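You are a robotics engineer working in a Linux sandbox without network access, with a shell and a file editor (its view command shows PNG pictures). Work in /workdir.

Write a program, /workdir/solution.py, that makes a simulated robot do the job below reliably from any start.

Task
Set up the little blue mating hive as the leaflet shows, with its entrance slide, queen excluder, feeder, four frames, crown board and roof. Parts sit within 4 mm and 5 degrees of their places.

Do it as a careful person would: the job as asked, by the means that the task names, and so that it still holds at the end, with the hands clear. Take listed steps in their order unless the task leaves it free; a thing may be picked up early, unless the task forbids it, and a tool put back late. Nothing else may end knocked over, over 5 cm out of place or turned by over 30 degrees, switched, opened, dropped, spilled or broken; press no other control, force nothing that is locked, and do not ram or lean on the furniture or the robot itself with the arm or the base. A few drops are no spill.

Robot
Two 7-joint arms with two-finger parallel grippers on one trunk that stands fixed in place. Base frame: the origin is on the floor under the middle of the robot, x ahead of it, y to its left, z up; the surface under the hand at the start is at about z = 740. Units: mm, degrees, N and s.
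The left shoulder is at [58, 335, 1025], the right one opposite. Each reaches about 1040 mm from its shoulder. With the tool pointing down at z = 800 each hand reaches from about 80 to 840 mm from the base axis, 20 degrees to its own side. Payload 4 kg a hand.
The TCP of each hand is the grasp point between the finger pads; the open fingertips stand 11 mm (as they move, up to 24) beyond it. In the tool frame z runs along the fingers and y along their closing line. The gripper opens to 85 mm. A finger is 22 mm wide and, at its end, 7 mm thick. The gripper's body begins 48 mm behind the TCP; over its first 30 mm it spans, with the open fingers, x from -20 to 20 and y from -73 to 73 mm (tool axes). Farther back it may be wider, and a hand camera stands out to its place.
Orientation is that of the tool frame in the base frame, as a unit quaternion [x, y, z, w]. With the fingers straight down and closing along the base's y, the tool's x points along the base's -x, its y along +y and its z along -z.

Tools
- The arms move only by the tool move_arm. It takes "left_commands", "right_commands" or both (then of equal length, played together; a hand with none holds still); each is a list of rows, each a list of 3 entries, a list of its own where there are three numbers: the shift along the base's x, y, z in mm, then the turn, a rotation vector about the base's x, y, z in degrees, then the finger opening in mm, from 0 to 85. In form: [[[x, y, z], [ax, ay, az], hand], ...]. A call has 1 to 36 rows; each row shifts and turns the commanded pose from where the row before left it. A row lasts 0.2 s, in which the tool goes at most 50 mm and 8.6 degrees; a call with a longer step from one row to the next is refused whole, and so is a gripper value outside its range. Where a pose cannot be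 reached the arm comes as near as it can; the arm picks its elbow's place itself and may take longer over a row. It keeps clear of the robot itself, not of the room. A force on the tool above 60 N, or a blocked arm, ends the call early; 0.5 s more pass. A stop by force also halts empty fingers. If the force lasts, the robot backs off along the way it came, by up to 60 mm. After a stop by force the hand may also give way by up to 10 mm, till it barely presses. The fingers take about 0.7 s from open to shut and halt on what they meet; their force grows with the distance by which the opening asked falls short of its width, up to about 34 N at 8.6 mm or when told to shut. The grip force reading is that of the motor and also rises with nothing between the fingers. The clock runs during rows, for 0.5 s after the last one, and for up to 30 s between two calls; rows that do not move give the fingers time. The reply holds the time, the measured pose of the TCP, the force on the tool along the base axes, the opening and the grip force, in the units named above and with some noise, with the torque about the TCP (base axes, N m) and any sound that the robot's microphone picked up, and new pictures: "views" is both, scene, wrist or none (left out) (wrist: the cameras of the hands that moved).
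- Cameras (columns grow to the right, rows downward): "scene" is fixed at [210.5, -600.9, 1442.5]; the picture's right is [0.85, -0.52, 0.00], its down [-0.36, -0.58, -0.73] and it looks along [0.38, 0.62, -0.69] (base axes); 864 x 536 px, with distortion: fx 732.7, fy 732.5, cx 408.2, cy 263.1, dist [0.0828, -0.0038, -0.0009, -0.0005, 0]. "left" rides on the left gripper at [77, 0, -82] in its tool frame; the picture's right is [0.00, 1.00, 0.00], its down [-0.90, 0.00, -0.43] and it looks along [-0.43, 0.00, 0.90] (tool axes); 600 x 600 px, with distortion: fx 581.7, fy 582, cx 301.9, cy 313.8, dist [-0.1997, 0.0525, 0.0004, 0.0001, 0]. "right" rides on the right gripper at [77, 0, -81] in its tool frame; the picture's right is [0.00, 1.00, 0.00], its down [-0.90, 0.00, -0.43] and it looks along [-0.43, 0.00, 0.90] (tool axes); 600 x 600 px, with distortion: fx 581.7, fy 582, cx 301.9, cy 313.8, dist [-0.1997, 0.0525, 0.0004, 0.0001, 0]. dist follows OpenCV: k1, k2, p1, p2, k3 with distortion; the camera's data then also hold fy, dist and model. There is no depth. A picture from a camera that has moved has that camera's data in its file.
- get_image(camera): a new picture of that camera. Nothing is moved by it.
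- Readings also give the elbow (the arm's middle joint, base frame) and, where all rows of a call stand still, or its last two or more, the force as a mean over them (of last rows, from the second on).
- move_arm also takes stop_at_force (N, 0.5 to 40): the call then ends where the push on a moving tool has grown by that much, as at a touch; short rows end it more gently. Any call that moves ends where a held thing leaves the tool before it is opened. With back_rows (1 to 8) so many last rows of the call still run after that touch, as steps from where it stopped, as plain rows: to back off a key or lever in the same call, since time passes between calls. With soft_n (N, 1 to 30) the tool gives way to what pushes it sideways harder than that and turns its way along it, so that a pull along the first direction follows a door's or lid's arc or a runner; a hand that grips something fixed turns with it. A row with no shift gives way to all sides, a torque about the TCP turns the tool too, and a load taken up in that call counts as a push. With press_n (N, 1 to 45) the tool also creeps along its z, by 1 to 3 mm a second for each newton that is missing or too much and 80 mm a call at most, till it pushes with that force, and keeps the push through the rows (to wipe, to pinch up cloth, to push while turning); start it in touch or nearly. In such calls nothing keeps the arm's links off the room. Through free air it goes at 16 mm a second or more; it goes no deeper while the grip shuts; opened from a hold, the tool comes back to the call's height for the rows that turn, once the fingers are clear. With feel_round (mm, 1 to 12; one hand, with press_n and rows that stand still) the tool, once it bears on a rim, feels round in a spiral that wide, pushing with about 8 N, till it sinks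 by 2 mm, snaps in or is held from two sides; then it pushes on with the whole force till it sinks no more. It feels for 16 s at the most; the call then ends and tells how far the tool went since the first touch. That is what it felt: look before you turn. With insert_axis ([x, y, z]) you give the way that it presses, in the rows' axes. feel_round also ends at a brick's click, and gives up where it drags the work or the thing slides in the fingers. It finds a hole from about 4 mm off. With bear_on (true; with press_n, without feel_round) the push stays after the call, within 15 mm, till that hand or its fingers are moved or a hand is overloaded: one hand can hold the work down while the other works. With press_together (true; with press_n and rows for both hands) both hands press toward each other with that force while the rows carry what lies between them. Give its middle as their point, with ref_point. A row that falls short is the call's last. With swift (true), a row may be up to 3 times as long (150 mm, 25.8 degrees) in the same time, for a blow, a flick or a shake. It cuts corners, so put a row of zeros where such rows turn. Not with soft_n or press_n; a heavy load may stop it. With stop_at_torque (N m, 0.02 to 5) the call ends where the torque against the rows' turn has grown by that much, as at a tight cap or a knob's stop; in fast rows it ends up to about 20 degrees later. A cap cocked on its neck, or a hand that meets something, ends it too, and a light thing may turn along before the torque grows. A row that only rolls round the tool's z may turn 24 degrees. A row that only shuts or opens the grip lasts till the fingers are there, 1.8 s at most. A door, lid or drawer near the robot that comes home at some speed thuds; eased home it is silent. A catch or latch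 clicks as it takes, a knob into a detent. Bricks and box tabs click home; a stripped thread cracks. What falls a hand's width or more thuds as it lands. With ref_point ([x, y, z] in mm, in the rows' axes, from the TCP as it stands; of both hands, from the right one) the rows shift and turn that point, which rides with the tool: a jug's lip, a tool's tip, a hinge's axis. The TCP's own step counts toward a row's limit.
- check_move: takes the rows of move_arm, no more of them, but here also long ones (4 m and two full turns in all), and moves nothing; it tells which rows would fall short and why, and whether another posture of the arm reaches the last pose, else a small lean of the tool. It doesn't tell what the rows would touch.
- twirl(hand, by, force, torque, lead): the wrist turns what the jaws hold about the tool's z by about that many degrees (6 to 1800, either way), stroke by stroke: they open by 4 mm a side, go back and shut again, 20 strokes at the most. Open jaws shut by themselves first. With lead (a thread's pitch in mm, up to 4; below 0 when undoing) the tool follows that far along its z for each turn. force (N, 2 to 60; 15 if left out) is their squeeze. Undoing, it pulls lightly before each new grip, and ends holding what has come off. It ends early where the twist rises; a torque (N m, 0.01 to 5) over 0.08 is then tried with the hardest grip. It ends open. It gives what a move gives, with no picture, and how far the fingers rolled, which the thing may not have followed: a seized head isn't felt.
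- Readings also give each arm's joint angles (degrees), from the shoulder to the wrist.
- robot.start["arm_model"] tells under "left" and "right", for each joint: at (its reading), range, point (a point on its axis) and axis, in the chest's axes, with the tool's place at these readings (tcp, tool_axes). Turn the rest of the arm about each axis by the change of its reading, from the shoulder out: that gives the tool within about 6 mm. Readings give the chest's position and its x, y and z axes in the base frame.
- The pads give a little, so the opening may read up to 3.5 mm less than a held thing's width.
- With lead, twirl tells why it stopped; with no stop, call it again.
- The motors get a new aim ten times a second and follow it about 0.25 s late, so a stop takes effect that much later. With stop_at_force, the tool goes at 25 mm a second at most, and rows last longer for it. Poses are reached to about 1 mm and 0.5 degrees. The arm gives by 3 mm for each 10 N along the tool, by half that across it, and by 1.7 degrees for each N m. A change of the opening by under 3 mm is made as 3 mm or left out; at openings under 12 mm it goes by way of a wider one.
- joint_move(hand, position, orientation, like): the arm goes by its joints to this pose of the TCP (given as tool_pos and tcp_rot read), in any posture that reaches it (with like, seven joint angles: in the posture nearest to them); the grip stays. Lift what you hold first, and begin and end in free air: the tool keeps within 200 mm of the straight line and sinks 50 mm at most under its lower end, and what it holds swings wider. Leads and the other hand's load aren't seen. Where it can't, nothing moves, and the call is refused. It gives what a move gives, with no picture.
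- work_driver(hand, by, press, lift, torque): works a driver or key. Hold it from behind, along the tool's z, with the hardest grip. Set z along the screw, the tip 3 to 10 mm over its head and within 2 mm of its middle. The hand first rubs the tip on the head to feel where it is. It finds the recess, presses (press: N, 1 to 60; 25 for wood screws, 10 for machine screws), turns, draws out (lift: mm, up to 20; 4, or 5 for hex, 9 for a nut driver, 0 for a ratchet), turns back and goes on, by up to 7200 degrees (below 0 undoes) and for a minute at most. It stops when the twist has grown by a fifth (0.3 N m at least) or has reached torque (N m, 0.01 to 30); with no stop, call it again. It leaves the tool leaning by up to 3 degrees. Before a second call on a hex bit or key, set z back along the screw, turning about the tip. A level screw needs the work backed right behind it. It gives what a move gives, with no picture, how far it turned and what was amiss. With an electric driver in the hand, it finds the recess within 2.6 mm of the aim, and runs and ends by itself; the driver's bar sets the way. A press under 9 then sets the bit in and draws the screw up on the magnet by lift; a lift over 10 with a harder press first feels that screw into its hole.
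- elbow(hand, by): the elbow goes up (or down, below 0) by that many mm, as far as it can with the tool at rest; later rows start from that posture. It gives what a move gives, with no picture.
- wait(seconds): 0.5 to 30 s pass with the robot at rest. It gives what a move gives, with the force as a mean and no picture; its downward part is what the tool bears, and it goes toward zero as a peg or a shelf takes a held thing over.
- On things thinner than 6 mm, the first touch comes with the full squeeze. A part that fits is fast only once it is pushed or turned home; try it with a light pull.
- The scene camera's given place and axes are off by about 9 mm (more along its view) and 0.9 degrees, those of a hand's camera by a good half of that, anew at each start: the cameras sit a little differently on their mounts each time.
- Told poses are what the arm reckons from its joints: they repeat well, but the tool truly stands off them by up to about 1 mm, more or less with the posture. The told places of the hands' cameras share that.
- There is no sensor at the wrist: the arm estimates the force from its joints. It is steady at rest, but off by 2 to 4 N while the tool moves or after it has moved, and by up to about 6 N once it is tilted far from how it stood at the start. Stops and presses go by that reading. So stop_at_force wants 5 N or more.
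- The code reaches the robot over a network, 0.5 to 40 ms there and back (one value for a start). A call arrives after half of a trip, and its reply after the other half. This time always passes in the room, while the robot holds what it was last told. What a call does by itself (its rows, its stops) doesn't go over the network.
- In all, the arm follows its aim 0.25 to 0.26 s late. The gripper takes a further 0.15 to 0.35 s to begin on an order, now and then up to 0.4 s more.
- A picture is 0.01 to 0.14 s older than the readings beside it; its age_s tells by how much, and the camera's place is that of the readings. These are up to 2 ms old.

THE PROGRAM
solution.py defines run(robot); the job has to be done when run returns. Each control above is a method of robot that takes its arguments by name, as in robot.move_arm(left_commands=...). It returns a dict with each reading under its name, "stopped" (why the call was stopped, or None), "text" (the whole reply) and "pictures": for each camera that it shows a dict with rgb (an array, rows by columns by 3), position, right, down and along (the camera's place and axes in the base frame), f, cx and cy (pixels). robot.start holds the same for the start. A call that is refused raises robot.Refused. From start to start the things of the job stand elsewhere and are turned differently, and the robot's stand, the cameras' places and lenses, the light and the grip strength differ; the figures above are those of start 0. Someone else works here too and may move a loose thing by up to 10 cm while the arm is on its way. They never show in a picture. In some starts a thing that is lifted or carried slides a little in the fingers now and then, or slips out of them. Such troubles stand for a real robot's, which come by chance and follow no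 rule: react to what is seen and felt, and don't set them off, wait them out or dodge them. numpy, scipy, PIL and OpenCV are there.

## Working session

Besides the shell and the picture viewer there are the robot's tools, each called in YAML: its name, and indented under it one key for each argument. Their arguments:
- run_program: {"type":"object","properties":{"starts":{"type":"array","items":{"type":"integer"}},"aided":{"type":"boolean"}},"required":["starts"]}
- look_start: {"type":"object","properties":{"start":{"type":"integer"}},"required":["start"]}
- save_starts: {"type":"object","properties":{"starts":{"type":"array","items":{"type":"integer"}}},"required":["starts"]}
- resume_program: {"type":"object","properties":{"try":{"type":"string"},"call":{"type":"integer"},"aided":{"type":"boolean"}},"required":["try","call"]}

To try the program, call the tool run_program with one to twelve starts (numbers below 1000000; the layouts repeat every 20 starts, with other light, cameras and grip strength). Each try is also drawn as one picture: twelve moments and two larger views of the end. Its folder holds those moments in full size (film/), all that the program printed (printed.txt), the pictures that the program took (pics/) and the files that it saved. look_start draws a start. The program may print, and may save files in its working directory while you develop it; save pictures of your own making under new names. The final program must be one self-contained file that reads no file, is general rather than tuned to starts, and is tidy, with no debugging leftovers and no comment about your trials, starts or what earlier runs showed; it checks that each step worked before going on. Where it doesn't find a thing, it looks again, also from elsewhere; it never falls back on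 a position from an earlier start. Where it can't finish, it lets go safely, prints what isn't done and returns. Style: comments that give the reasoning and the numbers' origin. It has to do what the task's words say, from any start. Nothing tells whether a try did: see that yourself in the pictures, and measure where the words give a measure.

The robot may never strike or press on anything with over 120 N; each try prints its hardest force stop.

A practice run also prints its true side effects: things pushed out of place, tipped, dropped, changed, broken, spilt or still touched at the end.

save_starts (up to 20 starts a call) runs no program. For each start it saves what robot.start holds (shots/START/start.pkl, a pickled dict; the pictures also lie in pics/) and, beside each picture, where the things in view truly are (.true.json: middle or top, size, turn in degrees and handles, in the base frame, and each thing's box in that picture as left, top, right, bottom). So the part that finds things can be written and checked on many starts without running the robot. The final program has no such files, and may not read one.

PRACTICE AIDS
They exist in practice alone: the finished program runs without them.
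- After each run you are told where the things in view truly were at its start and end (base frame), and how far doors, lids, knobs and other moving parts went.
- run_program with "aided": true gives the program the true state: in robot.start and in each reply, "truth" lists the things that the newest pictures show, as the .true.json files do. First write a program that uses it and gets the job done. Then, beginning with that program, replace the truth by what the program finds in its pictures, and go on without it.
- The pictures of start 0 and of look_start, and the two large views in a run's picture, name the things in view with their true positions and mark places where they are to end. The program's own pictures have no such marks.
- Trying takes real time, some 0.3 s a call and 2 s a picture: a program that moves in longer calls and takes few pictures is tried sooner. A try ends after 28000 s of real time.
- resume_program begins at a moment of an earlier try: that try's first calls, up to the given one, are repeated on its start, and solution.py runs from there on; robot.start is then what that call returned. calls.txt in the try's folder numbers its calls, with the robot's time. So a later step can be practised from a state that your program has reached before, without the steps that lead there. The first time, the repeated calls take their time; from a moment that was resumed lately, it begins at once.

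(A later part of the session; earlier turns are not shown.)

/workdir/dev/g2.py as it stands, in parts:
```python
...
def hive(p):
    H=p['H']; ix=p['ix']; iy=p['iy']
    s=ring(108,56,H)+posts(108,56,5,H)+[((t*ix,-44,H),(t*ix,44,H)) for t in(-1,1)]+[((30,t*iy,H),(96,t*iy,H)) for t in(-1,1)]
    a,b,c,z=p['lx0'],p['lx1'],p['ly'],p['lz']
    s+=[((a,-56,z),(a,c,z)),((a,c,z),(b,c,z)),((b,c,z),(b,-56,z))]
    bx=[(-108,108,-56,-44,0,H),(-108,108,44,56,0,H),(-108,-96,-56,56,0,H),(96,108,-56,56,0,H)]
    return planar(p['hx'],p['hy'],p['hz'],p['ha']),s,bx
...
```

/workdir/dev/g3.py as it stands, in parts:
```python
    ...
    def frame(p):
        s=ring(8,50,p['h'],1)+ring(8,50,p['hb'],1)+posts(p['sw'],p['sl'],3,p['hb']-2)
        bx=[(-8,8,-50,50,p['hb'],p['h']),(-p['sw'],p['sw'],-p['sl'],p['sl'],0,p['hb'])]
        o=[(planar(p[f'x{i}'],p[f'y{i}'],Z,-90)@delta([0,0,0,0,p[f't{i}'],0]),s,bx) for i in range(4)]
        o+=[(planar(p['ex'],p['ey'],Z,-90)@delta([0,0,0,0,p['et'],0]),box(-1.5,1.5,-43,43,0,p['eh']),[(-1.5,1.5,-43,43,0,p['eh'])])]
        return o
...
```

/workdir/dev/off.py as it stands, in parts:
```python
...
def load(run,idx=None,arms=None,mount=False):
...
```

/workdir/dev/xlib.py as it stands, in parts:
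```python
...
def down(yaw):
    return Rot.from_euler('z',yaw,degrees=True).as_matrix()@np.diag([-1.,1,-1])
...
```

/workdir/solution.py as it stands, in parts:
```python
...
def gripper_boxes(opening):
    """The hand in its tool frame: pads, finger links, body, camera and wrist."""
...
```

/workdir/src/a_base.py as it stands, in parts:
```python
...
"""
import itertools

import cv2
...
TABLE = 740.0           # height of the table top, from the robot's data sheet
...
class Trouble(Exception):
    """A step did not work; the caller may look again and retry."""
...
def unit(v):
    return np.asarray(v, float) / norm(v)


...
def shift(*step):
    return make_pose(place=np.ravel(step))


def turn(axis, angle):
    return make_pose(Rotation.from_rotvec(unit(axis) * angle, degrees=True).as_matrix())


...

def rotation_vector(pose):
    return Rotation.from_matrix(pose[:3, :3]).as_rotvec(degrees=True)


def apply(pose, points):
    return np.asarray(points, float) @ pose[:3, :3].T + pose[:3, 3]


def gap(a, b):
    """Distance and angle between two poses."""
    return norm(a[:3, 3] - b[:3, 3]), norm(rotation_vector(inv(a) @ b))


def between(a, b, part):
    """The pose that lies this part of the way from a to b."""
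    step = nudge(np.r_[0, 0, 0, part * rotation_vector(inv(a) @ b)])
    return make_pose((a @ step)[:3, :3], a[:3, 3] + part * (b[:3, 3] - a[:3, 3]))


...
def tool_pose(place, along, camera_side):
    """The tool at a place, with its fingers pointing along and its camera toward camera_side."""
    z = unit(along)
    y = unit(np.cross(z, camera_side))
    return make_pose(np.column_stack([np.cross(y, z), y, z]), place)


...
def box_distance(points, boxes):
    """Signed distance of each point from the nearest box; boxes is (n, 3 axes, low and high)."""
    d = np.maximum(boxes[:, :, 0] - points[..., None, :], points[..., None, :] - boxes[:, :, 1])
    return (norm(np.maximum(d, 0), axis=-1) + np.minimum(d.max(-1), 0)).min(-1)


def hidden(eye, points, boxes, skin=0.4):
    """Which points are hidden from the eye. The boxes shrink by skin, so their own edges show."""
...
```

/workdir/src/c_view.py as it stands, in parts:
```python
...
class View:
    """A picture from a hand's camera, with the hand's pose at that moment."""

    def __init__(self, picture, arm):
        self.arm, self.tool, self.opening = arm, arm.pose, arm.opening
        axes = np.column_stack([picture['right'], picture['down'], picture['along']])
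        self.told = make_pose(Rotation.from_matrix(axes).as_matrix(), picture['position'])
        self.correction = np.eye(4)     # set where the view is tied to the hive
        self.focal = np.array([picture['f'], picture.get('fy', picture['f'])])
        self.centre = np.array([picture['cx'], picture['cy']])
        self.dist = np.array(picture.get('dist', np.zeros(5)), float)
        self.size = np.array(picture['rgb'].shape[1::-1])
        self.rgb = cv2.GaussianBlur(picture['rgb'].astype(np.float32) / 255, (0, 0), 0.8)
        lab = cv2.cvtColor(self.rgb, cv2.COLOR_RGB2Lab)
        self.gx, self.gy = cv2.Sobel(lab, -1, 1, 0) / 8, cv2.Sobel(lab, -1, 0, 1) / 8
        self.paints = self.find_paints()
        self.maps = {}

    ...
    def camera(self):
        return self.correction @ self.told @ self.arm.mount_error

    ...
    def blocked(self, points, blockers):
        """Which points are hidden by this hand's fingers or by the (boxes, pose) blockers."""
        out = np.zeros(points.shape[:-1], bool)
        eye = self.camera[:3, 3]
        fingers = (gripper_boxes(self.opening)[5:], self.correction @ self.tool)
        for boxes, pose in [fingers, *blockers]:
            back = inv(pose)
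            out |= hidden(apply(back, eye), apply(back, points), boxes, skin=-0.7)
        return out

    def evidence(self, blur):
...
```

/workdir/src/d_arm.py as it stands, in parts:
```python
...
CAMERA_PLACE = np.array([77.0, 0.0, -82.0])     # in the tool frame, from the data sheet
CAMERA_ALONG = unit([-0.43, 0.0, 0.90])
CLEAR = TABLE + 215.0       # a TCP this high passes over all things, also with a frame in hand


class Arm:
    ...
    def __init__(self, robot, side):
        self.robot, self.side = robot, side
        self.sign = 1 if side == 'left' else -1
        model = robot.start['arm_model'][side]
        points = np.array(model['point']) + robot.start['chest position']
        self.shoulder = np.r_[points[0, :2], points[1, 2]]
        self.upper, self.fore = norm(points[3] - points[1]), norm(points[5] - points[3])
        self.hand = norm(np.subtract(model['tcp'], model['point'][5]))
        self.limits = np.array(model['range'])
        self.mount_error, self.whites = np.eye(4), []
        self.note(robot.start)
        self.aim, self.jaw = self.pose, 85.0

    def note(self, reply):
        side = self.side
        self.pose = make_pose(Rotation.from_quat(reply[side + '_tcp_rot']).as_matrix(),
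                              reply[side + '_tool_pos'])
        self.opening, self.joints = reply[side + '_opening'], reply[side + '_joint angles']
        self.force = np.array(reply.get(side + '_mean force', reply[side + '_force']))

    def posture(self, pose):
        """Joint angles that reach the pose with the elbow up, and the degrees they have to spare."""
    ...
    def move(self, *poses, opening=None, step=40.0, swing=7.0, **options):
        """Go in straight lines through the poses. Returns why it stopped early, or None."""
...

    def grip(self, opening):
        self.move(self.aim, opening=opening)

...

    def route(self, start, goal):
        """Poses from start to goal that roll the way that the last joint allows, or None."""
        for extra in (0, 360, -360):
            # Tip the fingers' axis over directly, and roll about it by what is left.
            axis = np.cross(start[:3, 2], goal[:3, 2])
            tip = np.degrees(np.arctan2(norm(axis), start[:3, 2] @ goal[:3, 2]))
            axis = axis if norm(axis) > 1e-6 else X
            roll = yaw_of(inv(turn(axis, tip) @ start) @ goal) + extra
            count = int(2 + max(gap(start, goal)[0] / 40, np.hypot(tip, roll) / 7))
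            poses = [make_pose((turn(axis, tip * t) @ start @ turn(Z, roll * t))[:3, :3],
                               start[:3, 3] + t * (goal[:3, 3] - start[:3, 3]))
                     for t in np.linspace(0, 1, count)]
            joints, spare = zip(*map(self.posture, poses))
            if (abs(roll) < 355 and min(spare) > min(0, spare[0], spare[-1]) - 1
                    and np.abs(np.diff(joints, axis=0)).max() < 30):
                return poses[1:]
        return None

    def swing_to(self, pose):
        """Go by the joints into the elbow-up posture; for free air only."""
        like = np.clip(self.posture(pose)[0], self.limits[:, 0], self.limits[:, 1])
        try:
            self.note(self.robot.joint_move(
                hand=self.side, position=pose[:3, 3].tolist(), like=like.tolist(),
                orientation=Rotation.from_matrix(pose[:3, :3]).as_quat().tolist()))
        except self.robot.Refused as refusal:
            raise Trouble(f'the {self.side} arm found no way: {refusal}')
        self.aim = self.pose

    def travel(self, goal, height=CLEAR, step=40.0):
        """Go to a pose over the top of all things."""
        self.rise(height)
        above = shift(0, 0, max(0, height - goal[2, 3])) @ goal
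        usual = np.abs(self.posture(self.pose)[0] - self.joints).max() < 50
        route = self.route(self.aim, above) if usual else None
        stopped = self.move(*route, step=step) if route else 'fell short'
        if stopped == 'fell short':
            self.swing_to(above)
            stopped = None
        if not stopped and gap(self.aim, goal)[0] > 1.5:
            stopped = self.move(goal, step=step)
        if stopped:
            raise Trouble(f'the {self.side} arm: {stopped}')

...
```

```bash
cd /workdir && cat > src/b_shapes.py <<'EOF'


# ---------------------------------------------------------------- the things

def wire(boxes, spacing):
    """Points along the twelve edges of each box."""
    points = []
    for box, axis in itertools.product(boxes, range(3)):
        spans = list(box)
        spans[axis] = np.linspace(*box[axis], 2 + int(np.ptp(box[axis]) / spacing))
        points += itertools.product(*spans)
    return np.unique(points, axis=0)


class Shape:
    """A rigid thing: boxes (x0, x1, y0, y1, z0, z1, colour) and the edges that show well.

    The origin is under the middle of the thing as it stands in the hive. A search for it starts
    from the mark, a point that shows within halo pixels of the given paint from most sides.
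    All sizes were measured by fitting these models to calibrated pictures.
    """

    def __init__(self, name, boxes, edges, mark, paint, halo=3, spacing=8.0):
        self.name, self.mark, self.paint, self.halo = name, np.array(mark, float), paint, halo
        self.boxes = np.array([box[:6] for box in boxes], float).reshape(-1, 3, 2)
        self.corners, self.wire = wire(self.boxes, np.inf), wire(self.boxes, spacing / 2)
        self.middle = (self.corners.min(0) + self.corners.max(0)) / 2
        points, ways = [], []
        for a, b in np.array(edges, float):
            count = max(2, int(norm(b - a) / 3))
            points += list(np.linspace(a, b, count + 2)[1:-1])
            ways += [unit(b - a)] * count
        self.edge_points, self.edge_ways = np.array(points), np.array(ways)
        skin, colours = [], []
        for box, (*_, colour) in zip(self.boxes, boxes):
            cells = [np.linspace(lo, hi, 2 * int(np.ceil((hi - lo) / spacing)) + 1)[1::2]
                     for lo, hi in box]
            for axis, side in itertools.product(range(3), range(2)):
                face = list(itertools.product(*cells[:axis], [box[axis, side]], *cells[axis + 1:]))
                outside = np.array(face) + np.eye(3)[axis] * (side - 0.5)
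                face = np.array(face)[box_distance(outside, self.boxes) > 0]
                skin += list(face)
                colours += [colour] * len(face)
        self.skin, self.colours = np.array(skin), np.array(colours)

    def resting(self, down, level):
        """A pose on a level surface in which this direction of the shape points down."""
        pose = inv(tool_pose((0, 0, 0), -np.asarray(down), (1, 0.01, 0.02)))
        return shift(0, 0, level - apply(pose, self.corners)[:, 2].min()) @ pose

    def stable_sides(self):
        """The outward directions of the sides on which the shape can lie."""
        hull, centre, sides = ConvexHull(self.corners), self.skin.mean(0), []
        for *down, depth in hull.equations:
            foot = centre - (np.dot(down, centre) + depth) * np.array(down)
            if (hull.equations @ np.r_[foot, 1]).max() < 1e-3 and all(
                    np.dot(down, other) < 0.99 for other in sides):
                sides.append(np.array(down))
        return sides


def ring(a, b, z, corner=0.0):
    """The sides of the level rectangle +-a by +-b, without its rounded corners."""
    return ([((corner - a, s * b, z), (a - corner, s * b, z)) for s in (-1, 1)]
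            + [((s * a, corner - b, z), (s * a, b - corner, z)) for s in (-1, 1)])


def posts(a, b, low, high):
    return [((s * a, t * b, low), (s * a, t * b, high)) for s in (-1, 1) for t in (-1, 1)]


def chain(*points):
    return list(zip(points, points[1:]))


def circle(x, radius, z, sides):
    angles = np.linspace(0, 2 * np.pi, sides + 1)
    return chain(*[(x + radius * np.cos(a), radius * np.sin(a), z) for a in angles])


def moved(edges, step):
    return list(np.array(edges, float) + step)


# Hive: x runs toward the feeder's end. The entrance, with its landing board and the two rails
# for the slide, is in the wall at -y.
RIM = 112.0
HIVE_OUTSIDE = [
    (-108, 108, -56, -55, 0, RIM - 1, 'blue'), (-108, 108, 55, 56, 0, RIM - 1, 'blue'),
    (-108, -107, -56, 56, 0, RIM - 1, 'blue'), (107, 108, -56, 56, 0, RIM - 1, 'blue'),
    (-80, -10, -78, -56, 0, 12, 'yellow'),
    (-70, -63, -62, -56, 12, 52, ''), (-27, -20, -62, -56, 12, 52, '')]
HIVE_OUTLINE = (ring(108, 56, RIM) + posts(108, 56, 10, RIM)
                + chain((-80, -56, 12), (-80, -78, 12), (-10, -78, 12), (-10, -56, 12)))
HIVE = Shape('hive', HIVE_OUTSIDE + [
    (-108, 108, -55.9, -44, 0, RIM, 'wood'), (-108, 108, 44, 55.9, 0, RIM, 'wood'),
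    (-107.9, -96, -55, 55, 0, RIM, 'wood'), (96, 107.9, -55, 55, 0, RIM, 'wood'),
    (-96, 96, -44, 44, 0, 12, 'wood')],
    HIVE_OUTLINE + [((x, -44, RIM), (x, 44, RIM)) for x in (-96, 96)]
    + [((48, y, RIM), (96, y, RIM)) for y in (-44, 44)]
    + [((x, y, 20), (x, y, 105)) for x in (34.3, 46.3) for y in (-39, 39)],
    (0, 0, 60), 'wood', spacing=16)

CROWN_EDGES = (ring(108, 56, 6) + circle(0, 11, 22, 12)
               + circle(-101, 3.8, 6, 6) + circle(101, 3.8, 6, 6))
CROWN = Shape('crown board', [(-108, 108, -56, 56, 0, 6, 'wood'), (-10, 10, -10, 10, 6, 23, 'wood')],
              CROWN_EDGES + ring(108, 56, 0), (0, 0, 6), 'wood', spacing=16)
COVERED_HIVE = Shape('hive', HIVE_OUTSIDE + [
    (-107, 107, -55, 55, 0, RIM, ''), (-108, 108, -56, 56, RIM, RIM + 6, 'wood'),
    (-10, 10, -10, 10, RIM + 6, RIM + 23, 'wood')],
    HIVE_OUTLINE + moved(CROWN_EDGES, (0, 0, RIM)), (0, 0, RIM + 6), 'wood', spacing=16)

# Slide: a 2.5 mm plate with clipped lower corners; the red tab points to -y.
SLIDE = Shape('entrance slide', [
    (-20, 20, -1.25, 1.25, 0, 70, 'grey'), (-7, 7, -20.75, -1.25, 55, 70, 'red')],
    [edge for y in (-1.25, 1.25) for edge in
     chain((-20, y, 3), (-20, y, 70), (20, y, 70), (20, y, 3)) + [((-17, y, 0), (17, y, 0))]]
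    + moved(ring(7, 9.75, 55, 1) + ring(7, 9.75, 70, 1), (0, -11, 0))
    + [((x, -20.75, 56), (x, -20.75, 69)) for x in (-7, 7)],
    (0, -11, 62.5), 'red', halo=25, spacing=6)

EXCLUDER = Shape('queen excluder', [(-1.5, 1.5, -43, 43, 0, 97, 'yellow')],
                 ring(1.5, 43, 97) + ring(1.5, 43, 0) + posts(1.5, 43, 0, 97),
                 (0, 0, 93), 'yellow', halo=7)

# Feeder: a slightly tapered tub with a 10 mm bar across its mouth.
FEEDER = Shape('feeder', [
    (-22.8, -21, -38, 38, 50, 96, 'green'), (21, 22.8, -38, 38, 50, 96, 'green'),
    (-19, 19, -42, -40, 50, 96, 'green'), (-19, 19, 40, 42, 50, 96, 'green'),
    (-21, 21, -5, 5, 66, 95.5, 'green'), (-20.8, 20.8, -40.1, 40.1, 0, 50, 'green')],
    ring(23.1, 42.3, 96, 5) + ring(20.7, 39.7, 96, 5) + ring(20.8, 40.1, 1, 5)
    + [((-19, y, 95.5), (19, y, 95.5)) for y in (-5, 5)], (0, 0, 93), 'green', halo=7)

FRAME = Shape('frame', [
    (-8, 8, -50, 50, 80, 89, 'wood'), (-6, 6, -38, -31, 0, 80, 'wood'),
    (-6, 6, 31, 38, 0, 80, 'wood'), (-6, 6, -31, 31, 0, 6, 'wood'),
    (-1, 1, -31, 31, 6, 80, 'wood')],
    ring(8, 50, 89, 1) + ring(8, 50, 80, 1) + posts(6, 38, 2, 78) + ring(6, 38, 0, 1),
    (0, 0, 85), 'wood')

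ROOF = Shape('roof', [
    (-122, 122, -70, 70, 43, 46, 'grey'), (-118, 118, -66, 66, 0, 43, 'blue'),
    (-40, 40, -10, 10, 46, 66, 'wood')],
    ring(122, 70, 45.5) + ring(118, 66, 0) + posts(118, 66, 1, 42) + ring(39.5, 9.6, 66, 2),
    (0, 0, 60), 'wood', spacing=16)

# The boards lie with their x along the row of frames. The fittings board carries the slide's
# stand and the racks of the four frames and the excluder.
RACKS = [shift(x, 65, 8) for x in (-105, -55, -5, 45, 105)]
PARTS_BOARD = Shape('parts board', [(-140, 140, -145, 145, 0, 8, 'any')],
                    ring(140, 145, 8), (0, 0, 8), 'any', spacing=40)
FITTINGS_BOARD = Shape('fittings board', [
    (-140, 140, -145, 145, 0, 8, 'any'), (45, 95, -83, -67, 8, 36, '')]
    + [(rack[0, 3] - 12, rack[0, 3] + 12, 38, 92, 8, 28, '') for rack in RACKS],
    ring(140, 145, 8) + moved(ring(24.7, 7.8, 36), (70, -75, 0)), (0, 0, 8), 'any', spacing=20)


# ---------------------------------------------------------------- the hand and its grips

def fingertip(opening):
    """How far the fingertips stand beyond the TCP; they swing forward as they shut."""
    return float(np.interp(opening, (0, 15, 30, 45, 60, 72, 85),
                           (23.5, 23.8, 23.2, 21.5, 18.7, 15.5, 11)))


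class Hand:
    """The hand's shape in its tool frame: body, camera and wrist, pads and finger links."""

    def __init__(self, opening):
        half, tip = opening / 2, fingertip(opening)
        body = np.reshape([(-20, 20, -45, 45, -80, -48), (-40, 40, -45, 45, -150, -80),
                           (40, 100, -25, 25, -125, -68), (-48, 100, -48, 48, -230, -150),
                           (-48, 48, -48, 48, -350, -230)], (-1, 3, 2))
        self.fingers = np.array([
            ((-x, x), sorted((side * near, side * far)), (low, high))
            for side in (-1, 1) for x, near, far, low, high in (
                (11, half, half + 7, tip - 38, tip), (11, half + 7, half + 12, tip - 36, tip - 8),
                (14, half + 1, half + 18, tip - 48, tip - 35),
                (20, half * 0.6, half * 0.7 + 43, -80, tip - 43))])
        self.boxes = np.r_[body, self.fingers]
        self.corners = wire(self.boxes, np.inf)
        self.wire = np.r_[wire(body, 25), wire(self.fingers, 6)]


hand_shape = functools.lru_cache()(Hand)


def clearance(shape, pose, others):
    """The least distance of a shape from the (shape, pose) others; below 0 where they overlap."""
    least = np.inf
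    for other, other_pose in others:
        for a, b, a_in_b in ((shape, other, inv(other_pose) @ pose),
                             (other, shape, inv(pose) @ other_pose)):
            points = apply(a_in_b, a.wire)
            near = ((points > b.corners.min(0) - 50) & (points < b.corners.max(0) + 50)).all(1)
            if near.any():
                least = min(least, box_distance(points[near], b.boxes).min())
    return least


# The tool's pose in the thing's frame, the width that it pinches, the opening with which it
# comes near, and a cost that ranks the grips.
Grip = collections.namedtuple('Grip', 'tool width opening cost')


def pinches(spot, closing, toward, width, opening, depths, swing, cost=0.0):
    """Grips whose fingertips go one of the depths past a spot.

    The fingers point toward it, or up to swing degrees off that about their closing line; the
    camera may be on either side. Straight and deep is best.
    """
    grips = []
    for angle, depth, side in itertools.product(range(-swing, swing + 1, 10), depths, (-1, 1)):
        along = turn(closing, angle)[:3, :3] @ unit(toward)
        tool = tool_pose(spot + along * (depth - fingertip(width)), along, side * np.cross(closing, along))
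        grips.append(Grip(tool, width, opening, cost + abs(angle) / 2 + 2 * (max(depths) - depth)))
    return grips


def joined(lists):
    return list(itertools.chain(*lists))


# First the grip that each part is made for, then grips for a part that lies in some other way.
GRIPS = {
    HIVE: joined(pinches((0, y, RIM), Y, -Z, 12, 40, (30,), 20) for y in (-50, 50)),
    SLIDE: pinches((0, -16, 60), X, (0, 0.42, -0.91), 14, 28, (7, 12), 60)
    + joined(pinches((0, 0, z), X, -Y, 40, 52, (3, 6, 9), 70, abs(z - 32) / 2) for z in (22, 32, 44, 56))
    + joined(pinches((20 * s, 0, z), Y, -s * X, 2.5, 20, (13, 20), 40, abs(z - 24) / 2)
             for s in (-1, 1) for z in (12, 24, 36)),
    EXCLUDER: pinches((0, 0, 97), X, -Z, 3, 26, (16,), 30)
    + joined(pinches(EXCLUDER.middle - reach * way, X, way, 3, 20, (10, 18), 40, 30)
             for way, reach in ((Y, 43), (-Y, 43), (Z, 48.5))),
    FEEDER: pinches((0, 0, 95.5), Y, -Z, 10, 32, (12, 20), 50)
    + joined(pinches(FEEDER.middle - reach * way, X, way, 44, 66, (28,), 20, 30)
             for way, reach in ((Y, 42), (-Y, 42), (Z, 48))),
    FRAME: pinches((0, 0, 89), X, -Z, 16, 38, (6.5, 8.5), 30)
    + joined(pinches((0, 0, z), Y, way, 76, 85, (2, 5), 30, 30) for way in (X, -X) for z in (20, 42))
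    + joined(pinches(FRAME.middle - reach * way, X, way, 12, 32, (12,), 30, 30)
             for way, reach in ((Y, 38), (-Y, 38), (Z, 44.5))),
    CROWN: pinches((0, 0, 23), X, -Z, 22, 50, (11, 14), 20)
    + pinches((0, 0, 23), Y, -Z, 22, 50, (11, 14), 20, 15)
    + joined(pinches((0, 56 * s, 3), Z, -s * Y, 6, 26, (20,), 30, 30) for s in (-1, 1)),
    ROOF: pinches((0, 0, 66), Y, -Z, 20, 50, (13, 17), 20)}
EOF
python3 - <<'EOF'
s=open('/workdir/src/a_base.py').read()
s=s.replace("import itertools\n","import collections\nimport functools\nimport itertools\n")
s=s.replace('''def rotation_vector(pose):''','''def lifted(pose, height):
    return shift(0, 0, height) @ pose


def backed(tool, distance):
    """The tool drawn back along its fingers."""
    return tool @ shift(0, 0, -distance)


def rotation_vector(pose):''')
open('/workdir/src/a_base.py','w').write(s)
s=open('/workdir/src/c_view.py').read()
s=s.replace('''    def __init__(self, picture, arm):
        self.arm, self.tool, self.opening = arm, arm.pose, arm.opening
''','''    def __init__(self, picture, arm):
        self.arm = arm
        self.hands = [(Hand(arm.opening).fingers, arm.pose),
                      (Hand(arm.other.opening).boxes, arm.other.pose)]
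''')
s=s.replace('''        """Which points are hidden by this hand's fingers or by the (boxes, pose) blockers."""
        out = np.zeros(points.shape[:-1], bool)
        eye = self.camera[:3, 3]
        fingers = (gripper_boxes(self.opening)[5:], self.correction @ self.tool)
        for boxes, pose in [fingers, *blockers]:
            back = inv(pose)
            out |= hidden(apply(back, eye), apply(back, points), boxes, skin=-0.7)
        return out
''','''        """Which points are hidden by the hands or by the (shape, pose) blockers."""
        out = np.zeros(points.shape[:-1], bool)
        eye = self.camera[:3, 3]
        for boxes, pose in self.hands + [(shape.boxes, pose) for shape, pose in blockers]:
            back = inv(pose)
            start, ends = apply(back, eye), apply(back, points)
            bounds = np.c_[boxes[:, :, 0].min(0), boxes[:, :, 1].max(0)]
            behind = hidden(start, ends, [bounds], skin=-0.7) & ~out
            if behind.any():
                out[behind] = hidden(start, ends[behind], boxes, skin=-0.7)
        return out
''')
s=s.replace('"""A picture from a hand\'s camera, with the hand\'s pose at that moment."""','"""A picture from a hand\'s camera, with the poses of both hands at that moment."""')
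open('/workdir/src/c_view.py','w').write(s)

s=open('/workdir/src/d_arm.py').read()
s=s.replace('''CLEAR = TABLE + 215.0       # a TCP this high passes over all things, also with a frame in hand
''','''TOUCH = 8.0     # N; a push counts as a touch only well above the force estimate's 2 to 4 N error
''')
s=s.replace('''        self.mount_error, self.whites = np.eye(4), []
''','''        self.mount_error, self.whites = np.eye(4), []
        self.other = self.load = None   # the other arm; the Thing in this hand
''')
s=s.replace('''        self.force = np.array(reply.get(side + '_mean force', reply[side + '_force']))
''','''        self.force = np.array(reply[side + '_force'])
        if self.load:
            self.load.pose = self.pose @ self.load.in_hand
''')
a=s.index("    def grip(self, opening):"); b=s.index("    def route(self")
s=s[:a]+'''    def feel_to(self, goal, step=4.0):
        """Go slowly in a straight line until a touch. Returns why it stopped early, or None.

        The joints' friction drags the tool off the line; each stretch makes up for what the
        last one left.
        """
        start, length = self.aim, gap(self.aim, goal)[0]
        way = unit(goal[:3, 3] - start[:3, 3] + 1e-9)
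        for done in [d for d in (4, 10, length - 18) if 0 < d < length - 3] + [length]:
            if gap(start, self.aim)[0] < done - 2 or done == length:
                stopped = self.move(between(start, goal, done / max(length, 1e-9)),
                                    step=step, swing=2, stop_at_force=TOUCH)
                if stopped:
                    return stopped
                off = self.pose[:3, 3] - self.aim[:3, 3]
                self.aim = shift(0.8 * (off - way * (off @ way))) @ self.aim
        return None

    def grip(self, opening):
        self.move(self.aim, opening=opening)

    def outline(self):
        """The corners of the hand and of its load, in the tool frame."""
        corners = hand_shape(self.jaw if self.jaw else round(self.opening)).corners
        if self.load:
            corners = np.r_[corners, apply(self.load.in_hand, self.load.shape.corners)]
        return corners

    def over(self, pose, level):
        """The pose, raised so that hand and load are above a level."""
        return lifted(pose, max(0, level - apply(pose, self.outline())[:, 2].min()))

'''+s[b:]
a=s.index("    def travel(self")
s=s[:a]+'''    def travel(self, goal, level):
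        """Go up, across above a level, and down to a pose."""
        start, above = self.over(self.aim, level), self.over(goal, level)
        usual = np.abs(self.posture(self.pose)[0] - self.joints).max() < 50
        route = self.route(start, above) if usual else None
        step = 25 if self.load else 45
        stopped = self.move(start, *[self.over(pose, level) for pose in route or ()], step=step)
        if stopped == 'fell short' or not (stopped or route):
            # A joint move may sink by 50 mm on its way.
            self.move(self.over(self.aim, level + 60))
            stopped = self.swing_to(self.over(goal, level + 60))
        if not stopped and gap(self.aim, goal)[0] > 1:
            stopped = self.move(goal, step=20)
        if stopped:
            raise Trouble(f'the {self.side} arm was stopped: {stopped}')

    def view(self):
        return View(self.robot.get_image(camera=self.side)['pictures'][self.side], self)

    def heading(self, point):
        """The direction in which a point lies from the shoulder, in degrees."""
        return np.degrees(np.arctan2(point[1] - self.shoulder[1], point[0] - self.shoulder[0]))

    def looking_at(self, point, distance, side, tilt, lean):
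        """A tool pose whose camera looks at a point.

        The camera stands off toward the heading side, tilt degrees from the vertical; with the
        fingers straight down that is 25. The whole hand then leans outward by lean, for reach.
        """
        outward = turn(Z, self.heading(point))[:3, 0]
        pose = (turn(np.cross(outward, Z), lean)
                @ tool_pose((0, 0, 0), -Z, turn(Z, side)[:3, 0]) @ turn(Y, 25 - tilt))
        return shift(point - apply(pose, CAMERA_PLACE + distance * CAMERA_ALONG)) @ pose

    def rest_pose(self):
        return tool_pose((400, self.sign * 470, 1050), -Z, X)
'''
s=s.replace('''            self.note(self.robot.joint_move(
                hand=self.side, position=pose[:3, 3].tolist(), like=like.tolist(),
                orientation=Rotation.from_matrix(pose[:3, :3]).as_quat().tolist()))
''','''            reply = self.robot.joint_move(
                hand=self.side, position=pose[:3, 3].tolist(), like=like.tolist(),
                orientation=Rotation.from_matrix(pose[:3, :3]).as_quat().tolist())
''').replace('''{refusal}')
        self.aim = self.pose
''','''{refusal}')
        self.note(reply)
        self.aim = self.pose
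        return reply['stopped']
''')
open('/workdir/src/d_arm.py','w').write(s)
EOF
sed -n 1,75p src/d_arm.py
```

```text
# ---------------------------------------------------------------- the arms

CAMERA_PLACE = np.array([77.0, 0.0, -82.0])     # in the tool frame, from the data sheet
CAMERA_ALONG = unit([-0.43, 0.0, 0.90])
TOUCH = 8.0     # N; a push counts as a touch only well above the force estimate's 2 to 4 N error


class Arm:
    """One arm: what it can reach, its moves and its camera."""

    def __init__(self, robot, side):
        self.robot, self.side = robot, side
        self.sign = 1 if side == 'left' else -1
        model = robot.start['arm_model'][side]
        points = np.array(model['point']) + robot.start['chest position']
        self.shoulder = np.r_[points[0, :2], points[1, 2]]
        self.upper, self.fore = norm(points[3] - points[1]), norm(points[5] - points[3])
        self.hand = norm(np.subtract(model['tcp'], model['point'][5]))
        self.limits = np.array(model['range'])
        self.mount_error, self.whites = np.eye(4), []
        self.other = self.load = None   # the other arm; the Thing in this hand
        self.note(robot.start)
        self.aim, self.jaw = self.pose, 85.0

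    def note(self, reply):
        side = self.side
        self.pose = make_pose(Rotation.from_quat(reply[side + '_tcp_rot']).as_matrix(),
                              reply[side + '_tool_pos'])
        self.opening, self.joints = reply[side + '_opening'], reply[side + '_joint angles']
        self.force = np.array(reply[side + '_force'])
        if self.load:
            self.load.pose = self.pose @ self.load.in_hand

    def posture(self, pose):
        """Joint angles that reach the pose with the elbow up, and the degrees they have to spare."""
        reach = pose[:3, 3] - self.hand * pose[:3, 2] - self.shoulder
        bend = np.arccos(np.clip((reach @ reach - self.upper ** 2 - self.fore ** 2)
                                 / (2 * self.upper * self.fore), -1, 1))
        swing = np.arctan2(reach[1], reach[0])
        pitch = (np.arctan2(norm(reach[:2]), reach[2])
                 - np.arctan2(self.fore * np.sin(bend), self.upper + self.fore * np.cos(bend)))
        forearm = turn(Z, np.degrees(swing)) @ turn(Y, np.degrees(pitch + bend))
        wrist = (inv(forearm) @ pose @ turn(Z, 180))[:3, :3]
        joints = np.degrees([-self.sign * swing, pitch, 0, bend,
                             self.sign * np.arctan2(wrist[1, 2], wrist[0, 2]),
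                             np.arccos(np.clip(wrist[2, 2], -1, 1)),
                             self.sign * np.arctan2(wrist[2, 1], -wrist[2, 0])])
        # A nearly straight elbow or wrist counts as a limit too: the arm loses a freedom there.
        spare = min(*(joints - self.limits[:, 0]), *(self.limits[:, 1] - joints),
                    joints[3] - 18, joints[5] - 12)
        return joints, spare

    def spare(self, *poses):
        return min(self.posture(pose)[1] for pose in poses)

    def move(self, *poses, opening=None, step=40.0, swing=7.0, **options):
        """Go in straight lines through the poses. Returns why it stopped early, or None."""
        jaws = (self.jaw, self.jaw if opening is None else opening)
        self.jaw, rows = jaws[1], []
        for pose in poses:
            way = pose[:3, 3] - self.aim[:3, 3]
            roll = rotation_vector(pose @ inv(self.aim))
            count = int(max(1, np.ceil(norm(way) / step), np.ceil(norm(roll) / swing)))
            rows += [[(way / count).tolist(), (roll / count).tolist(), float(self.jaw)]] * count
            self.aim = pose
        for i in range(0, len(rows), 36):
            reply = self.robot.move_arm(**{self.side + '_commands': rows[i:i + 36]}, **options)
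            self.note(reply)
            if reply['stopped']:
                self.aim = self.pose
                return reply['stopped']
        distance, angle = gap(self.pose, self.aim)
        if distance > 5 or angle > 3:
```

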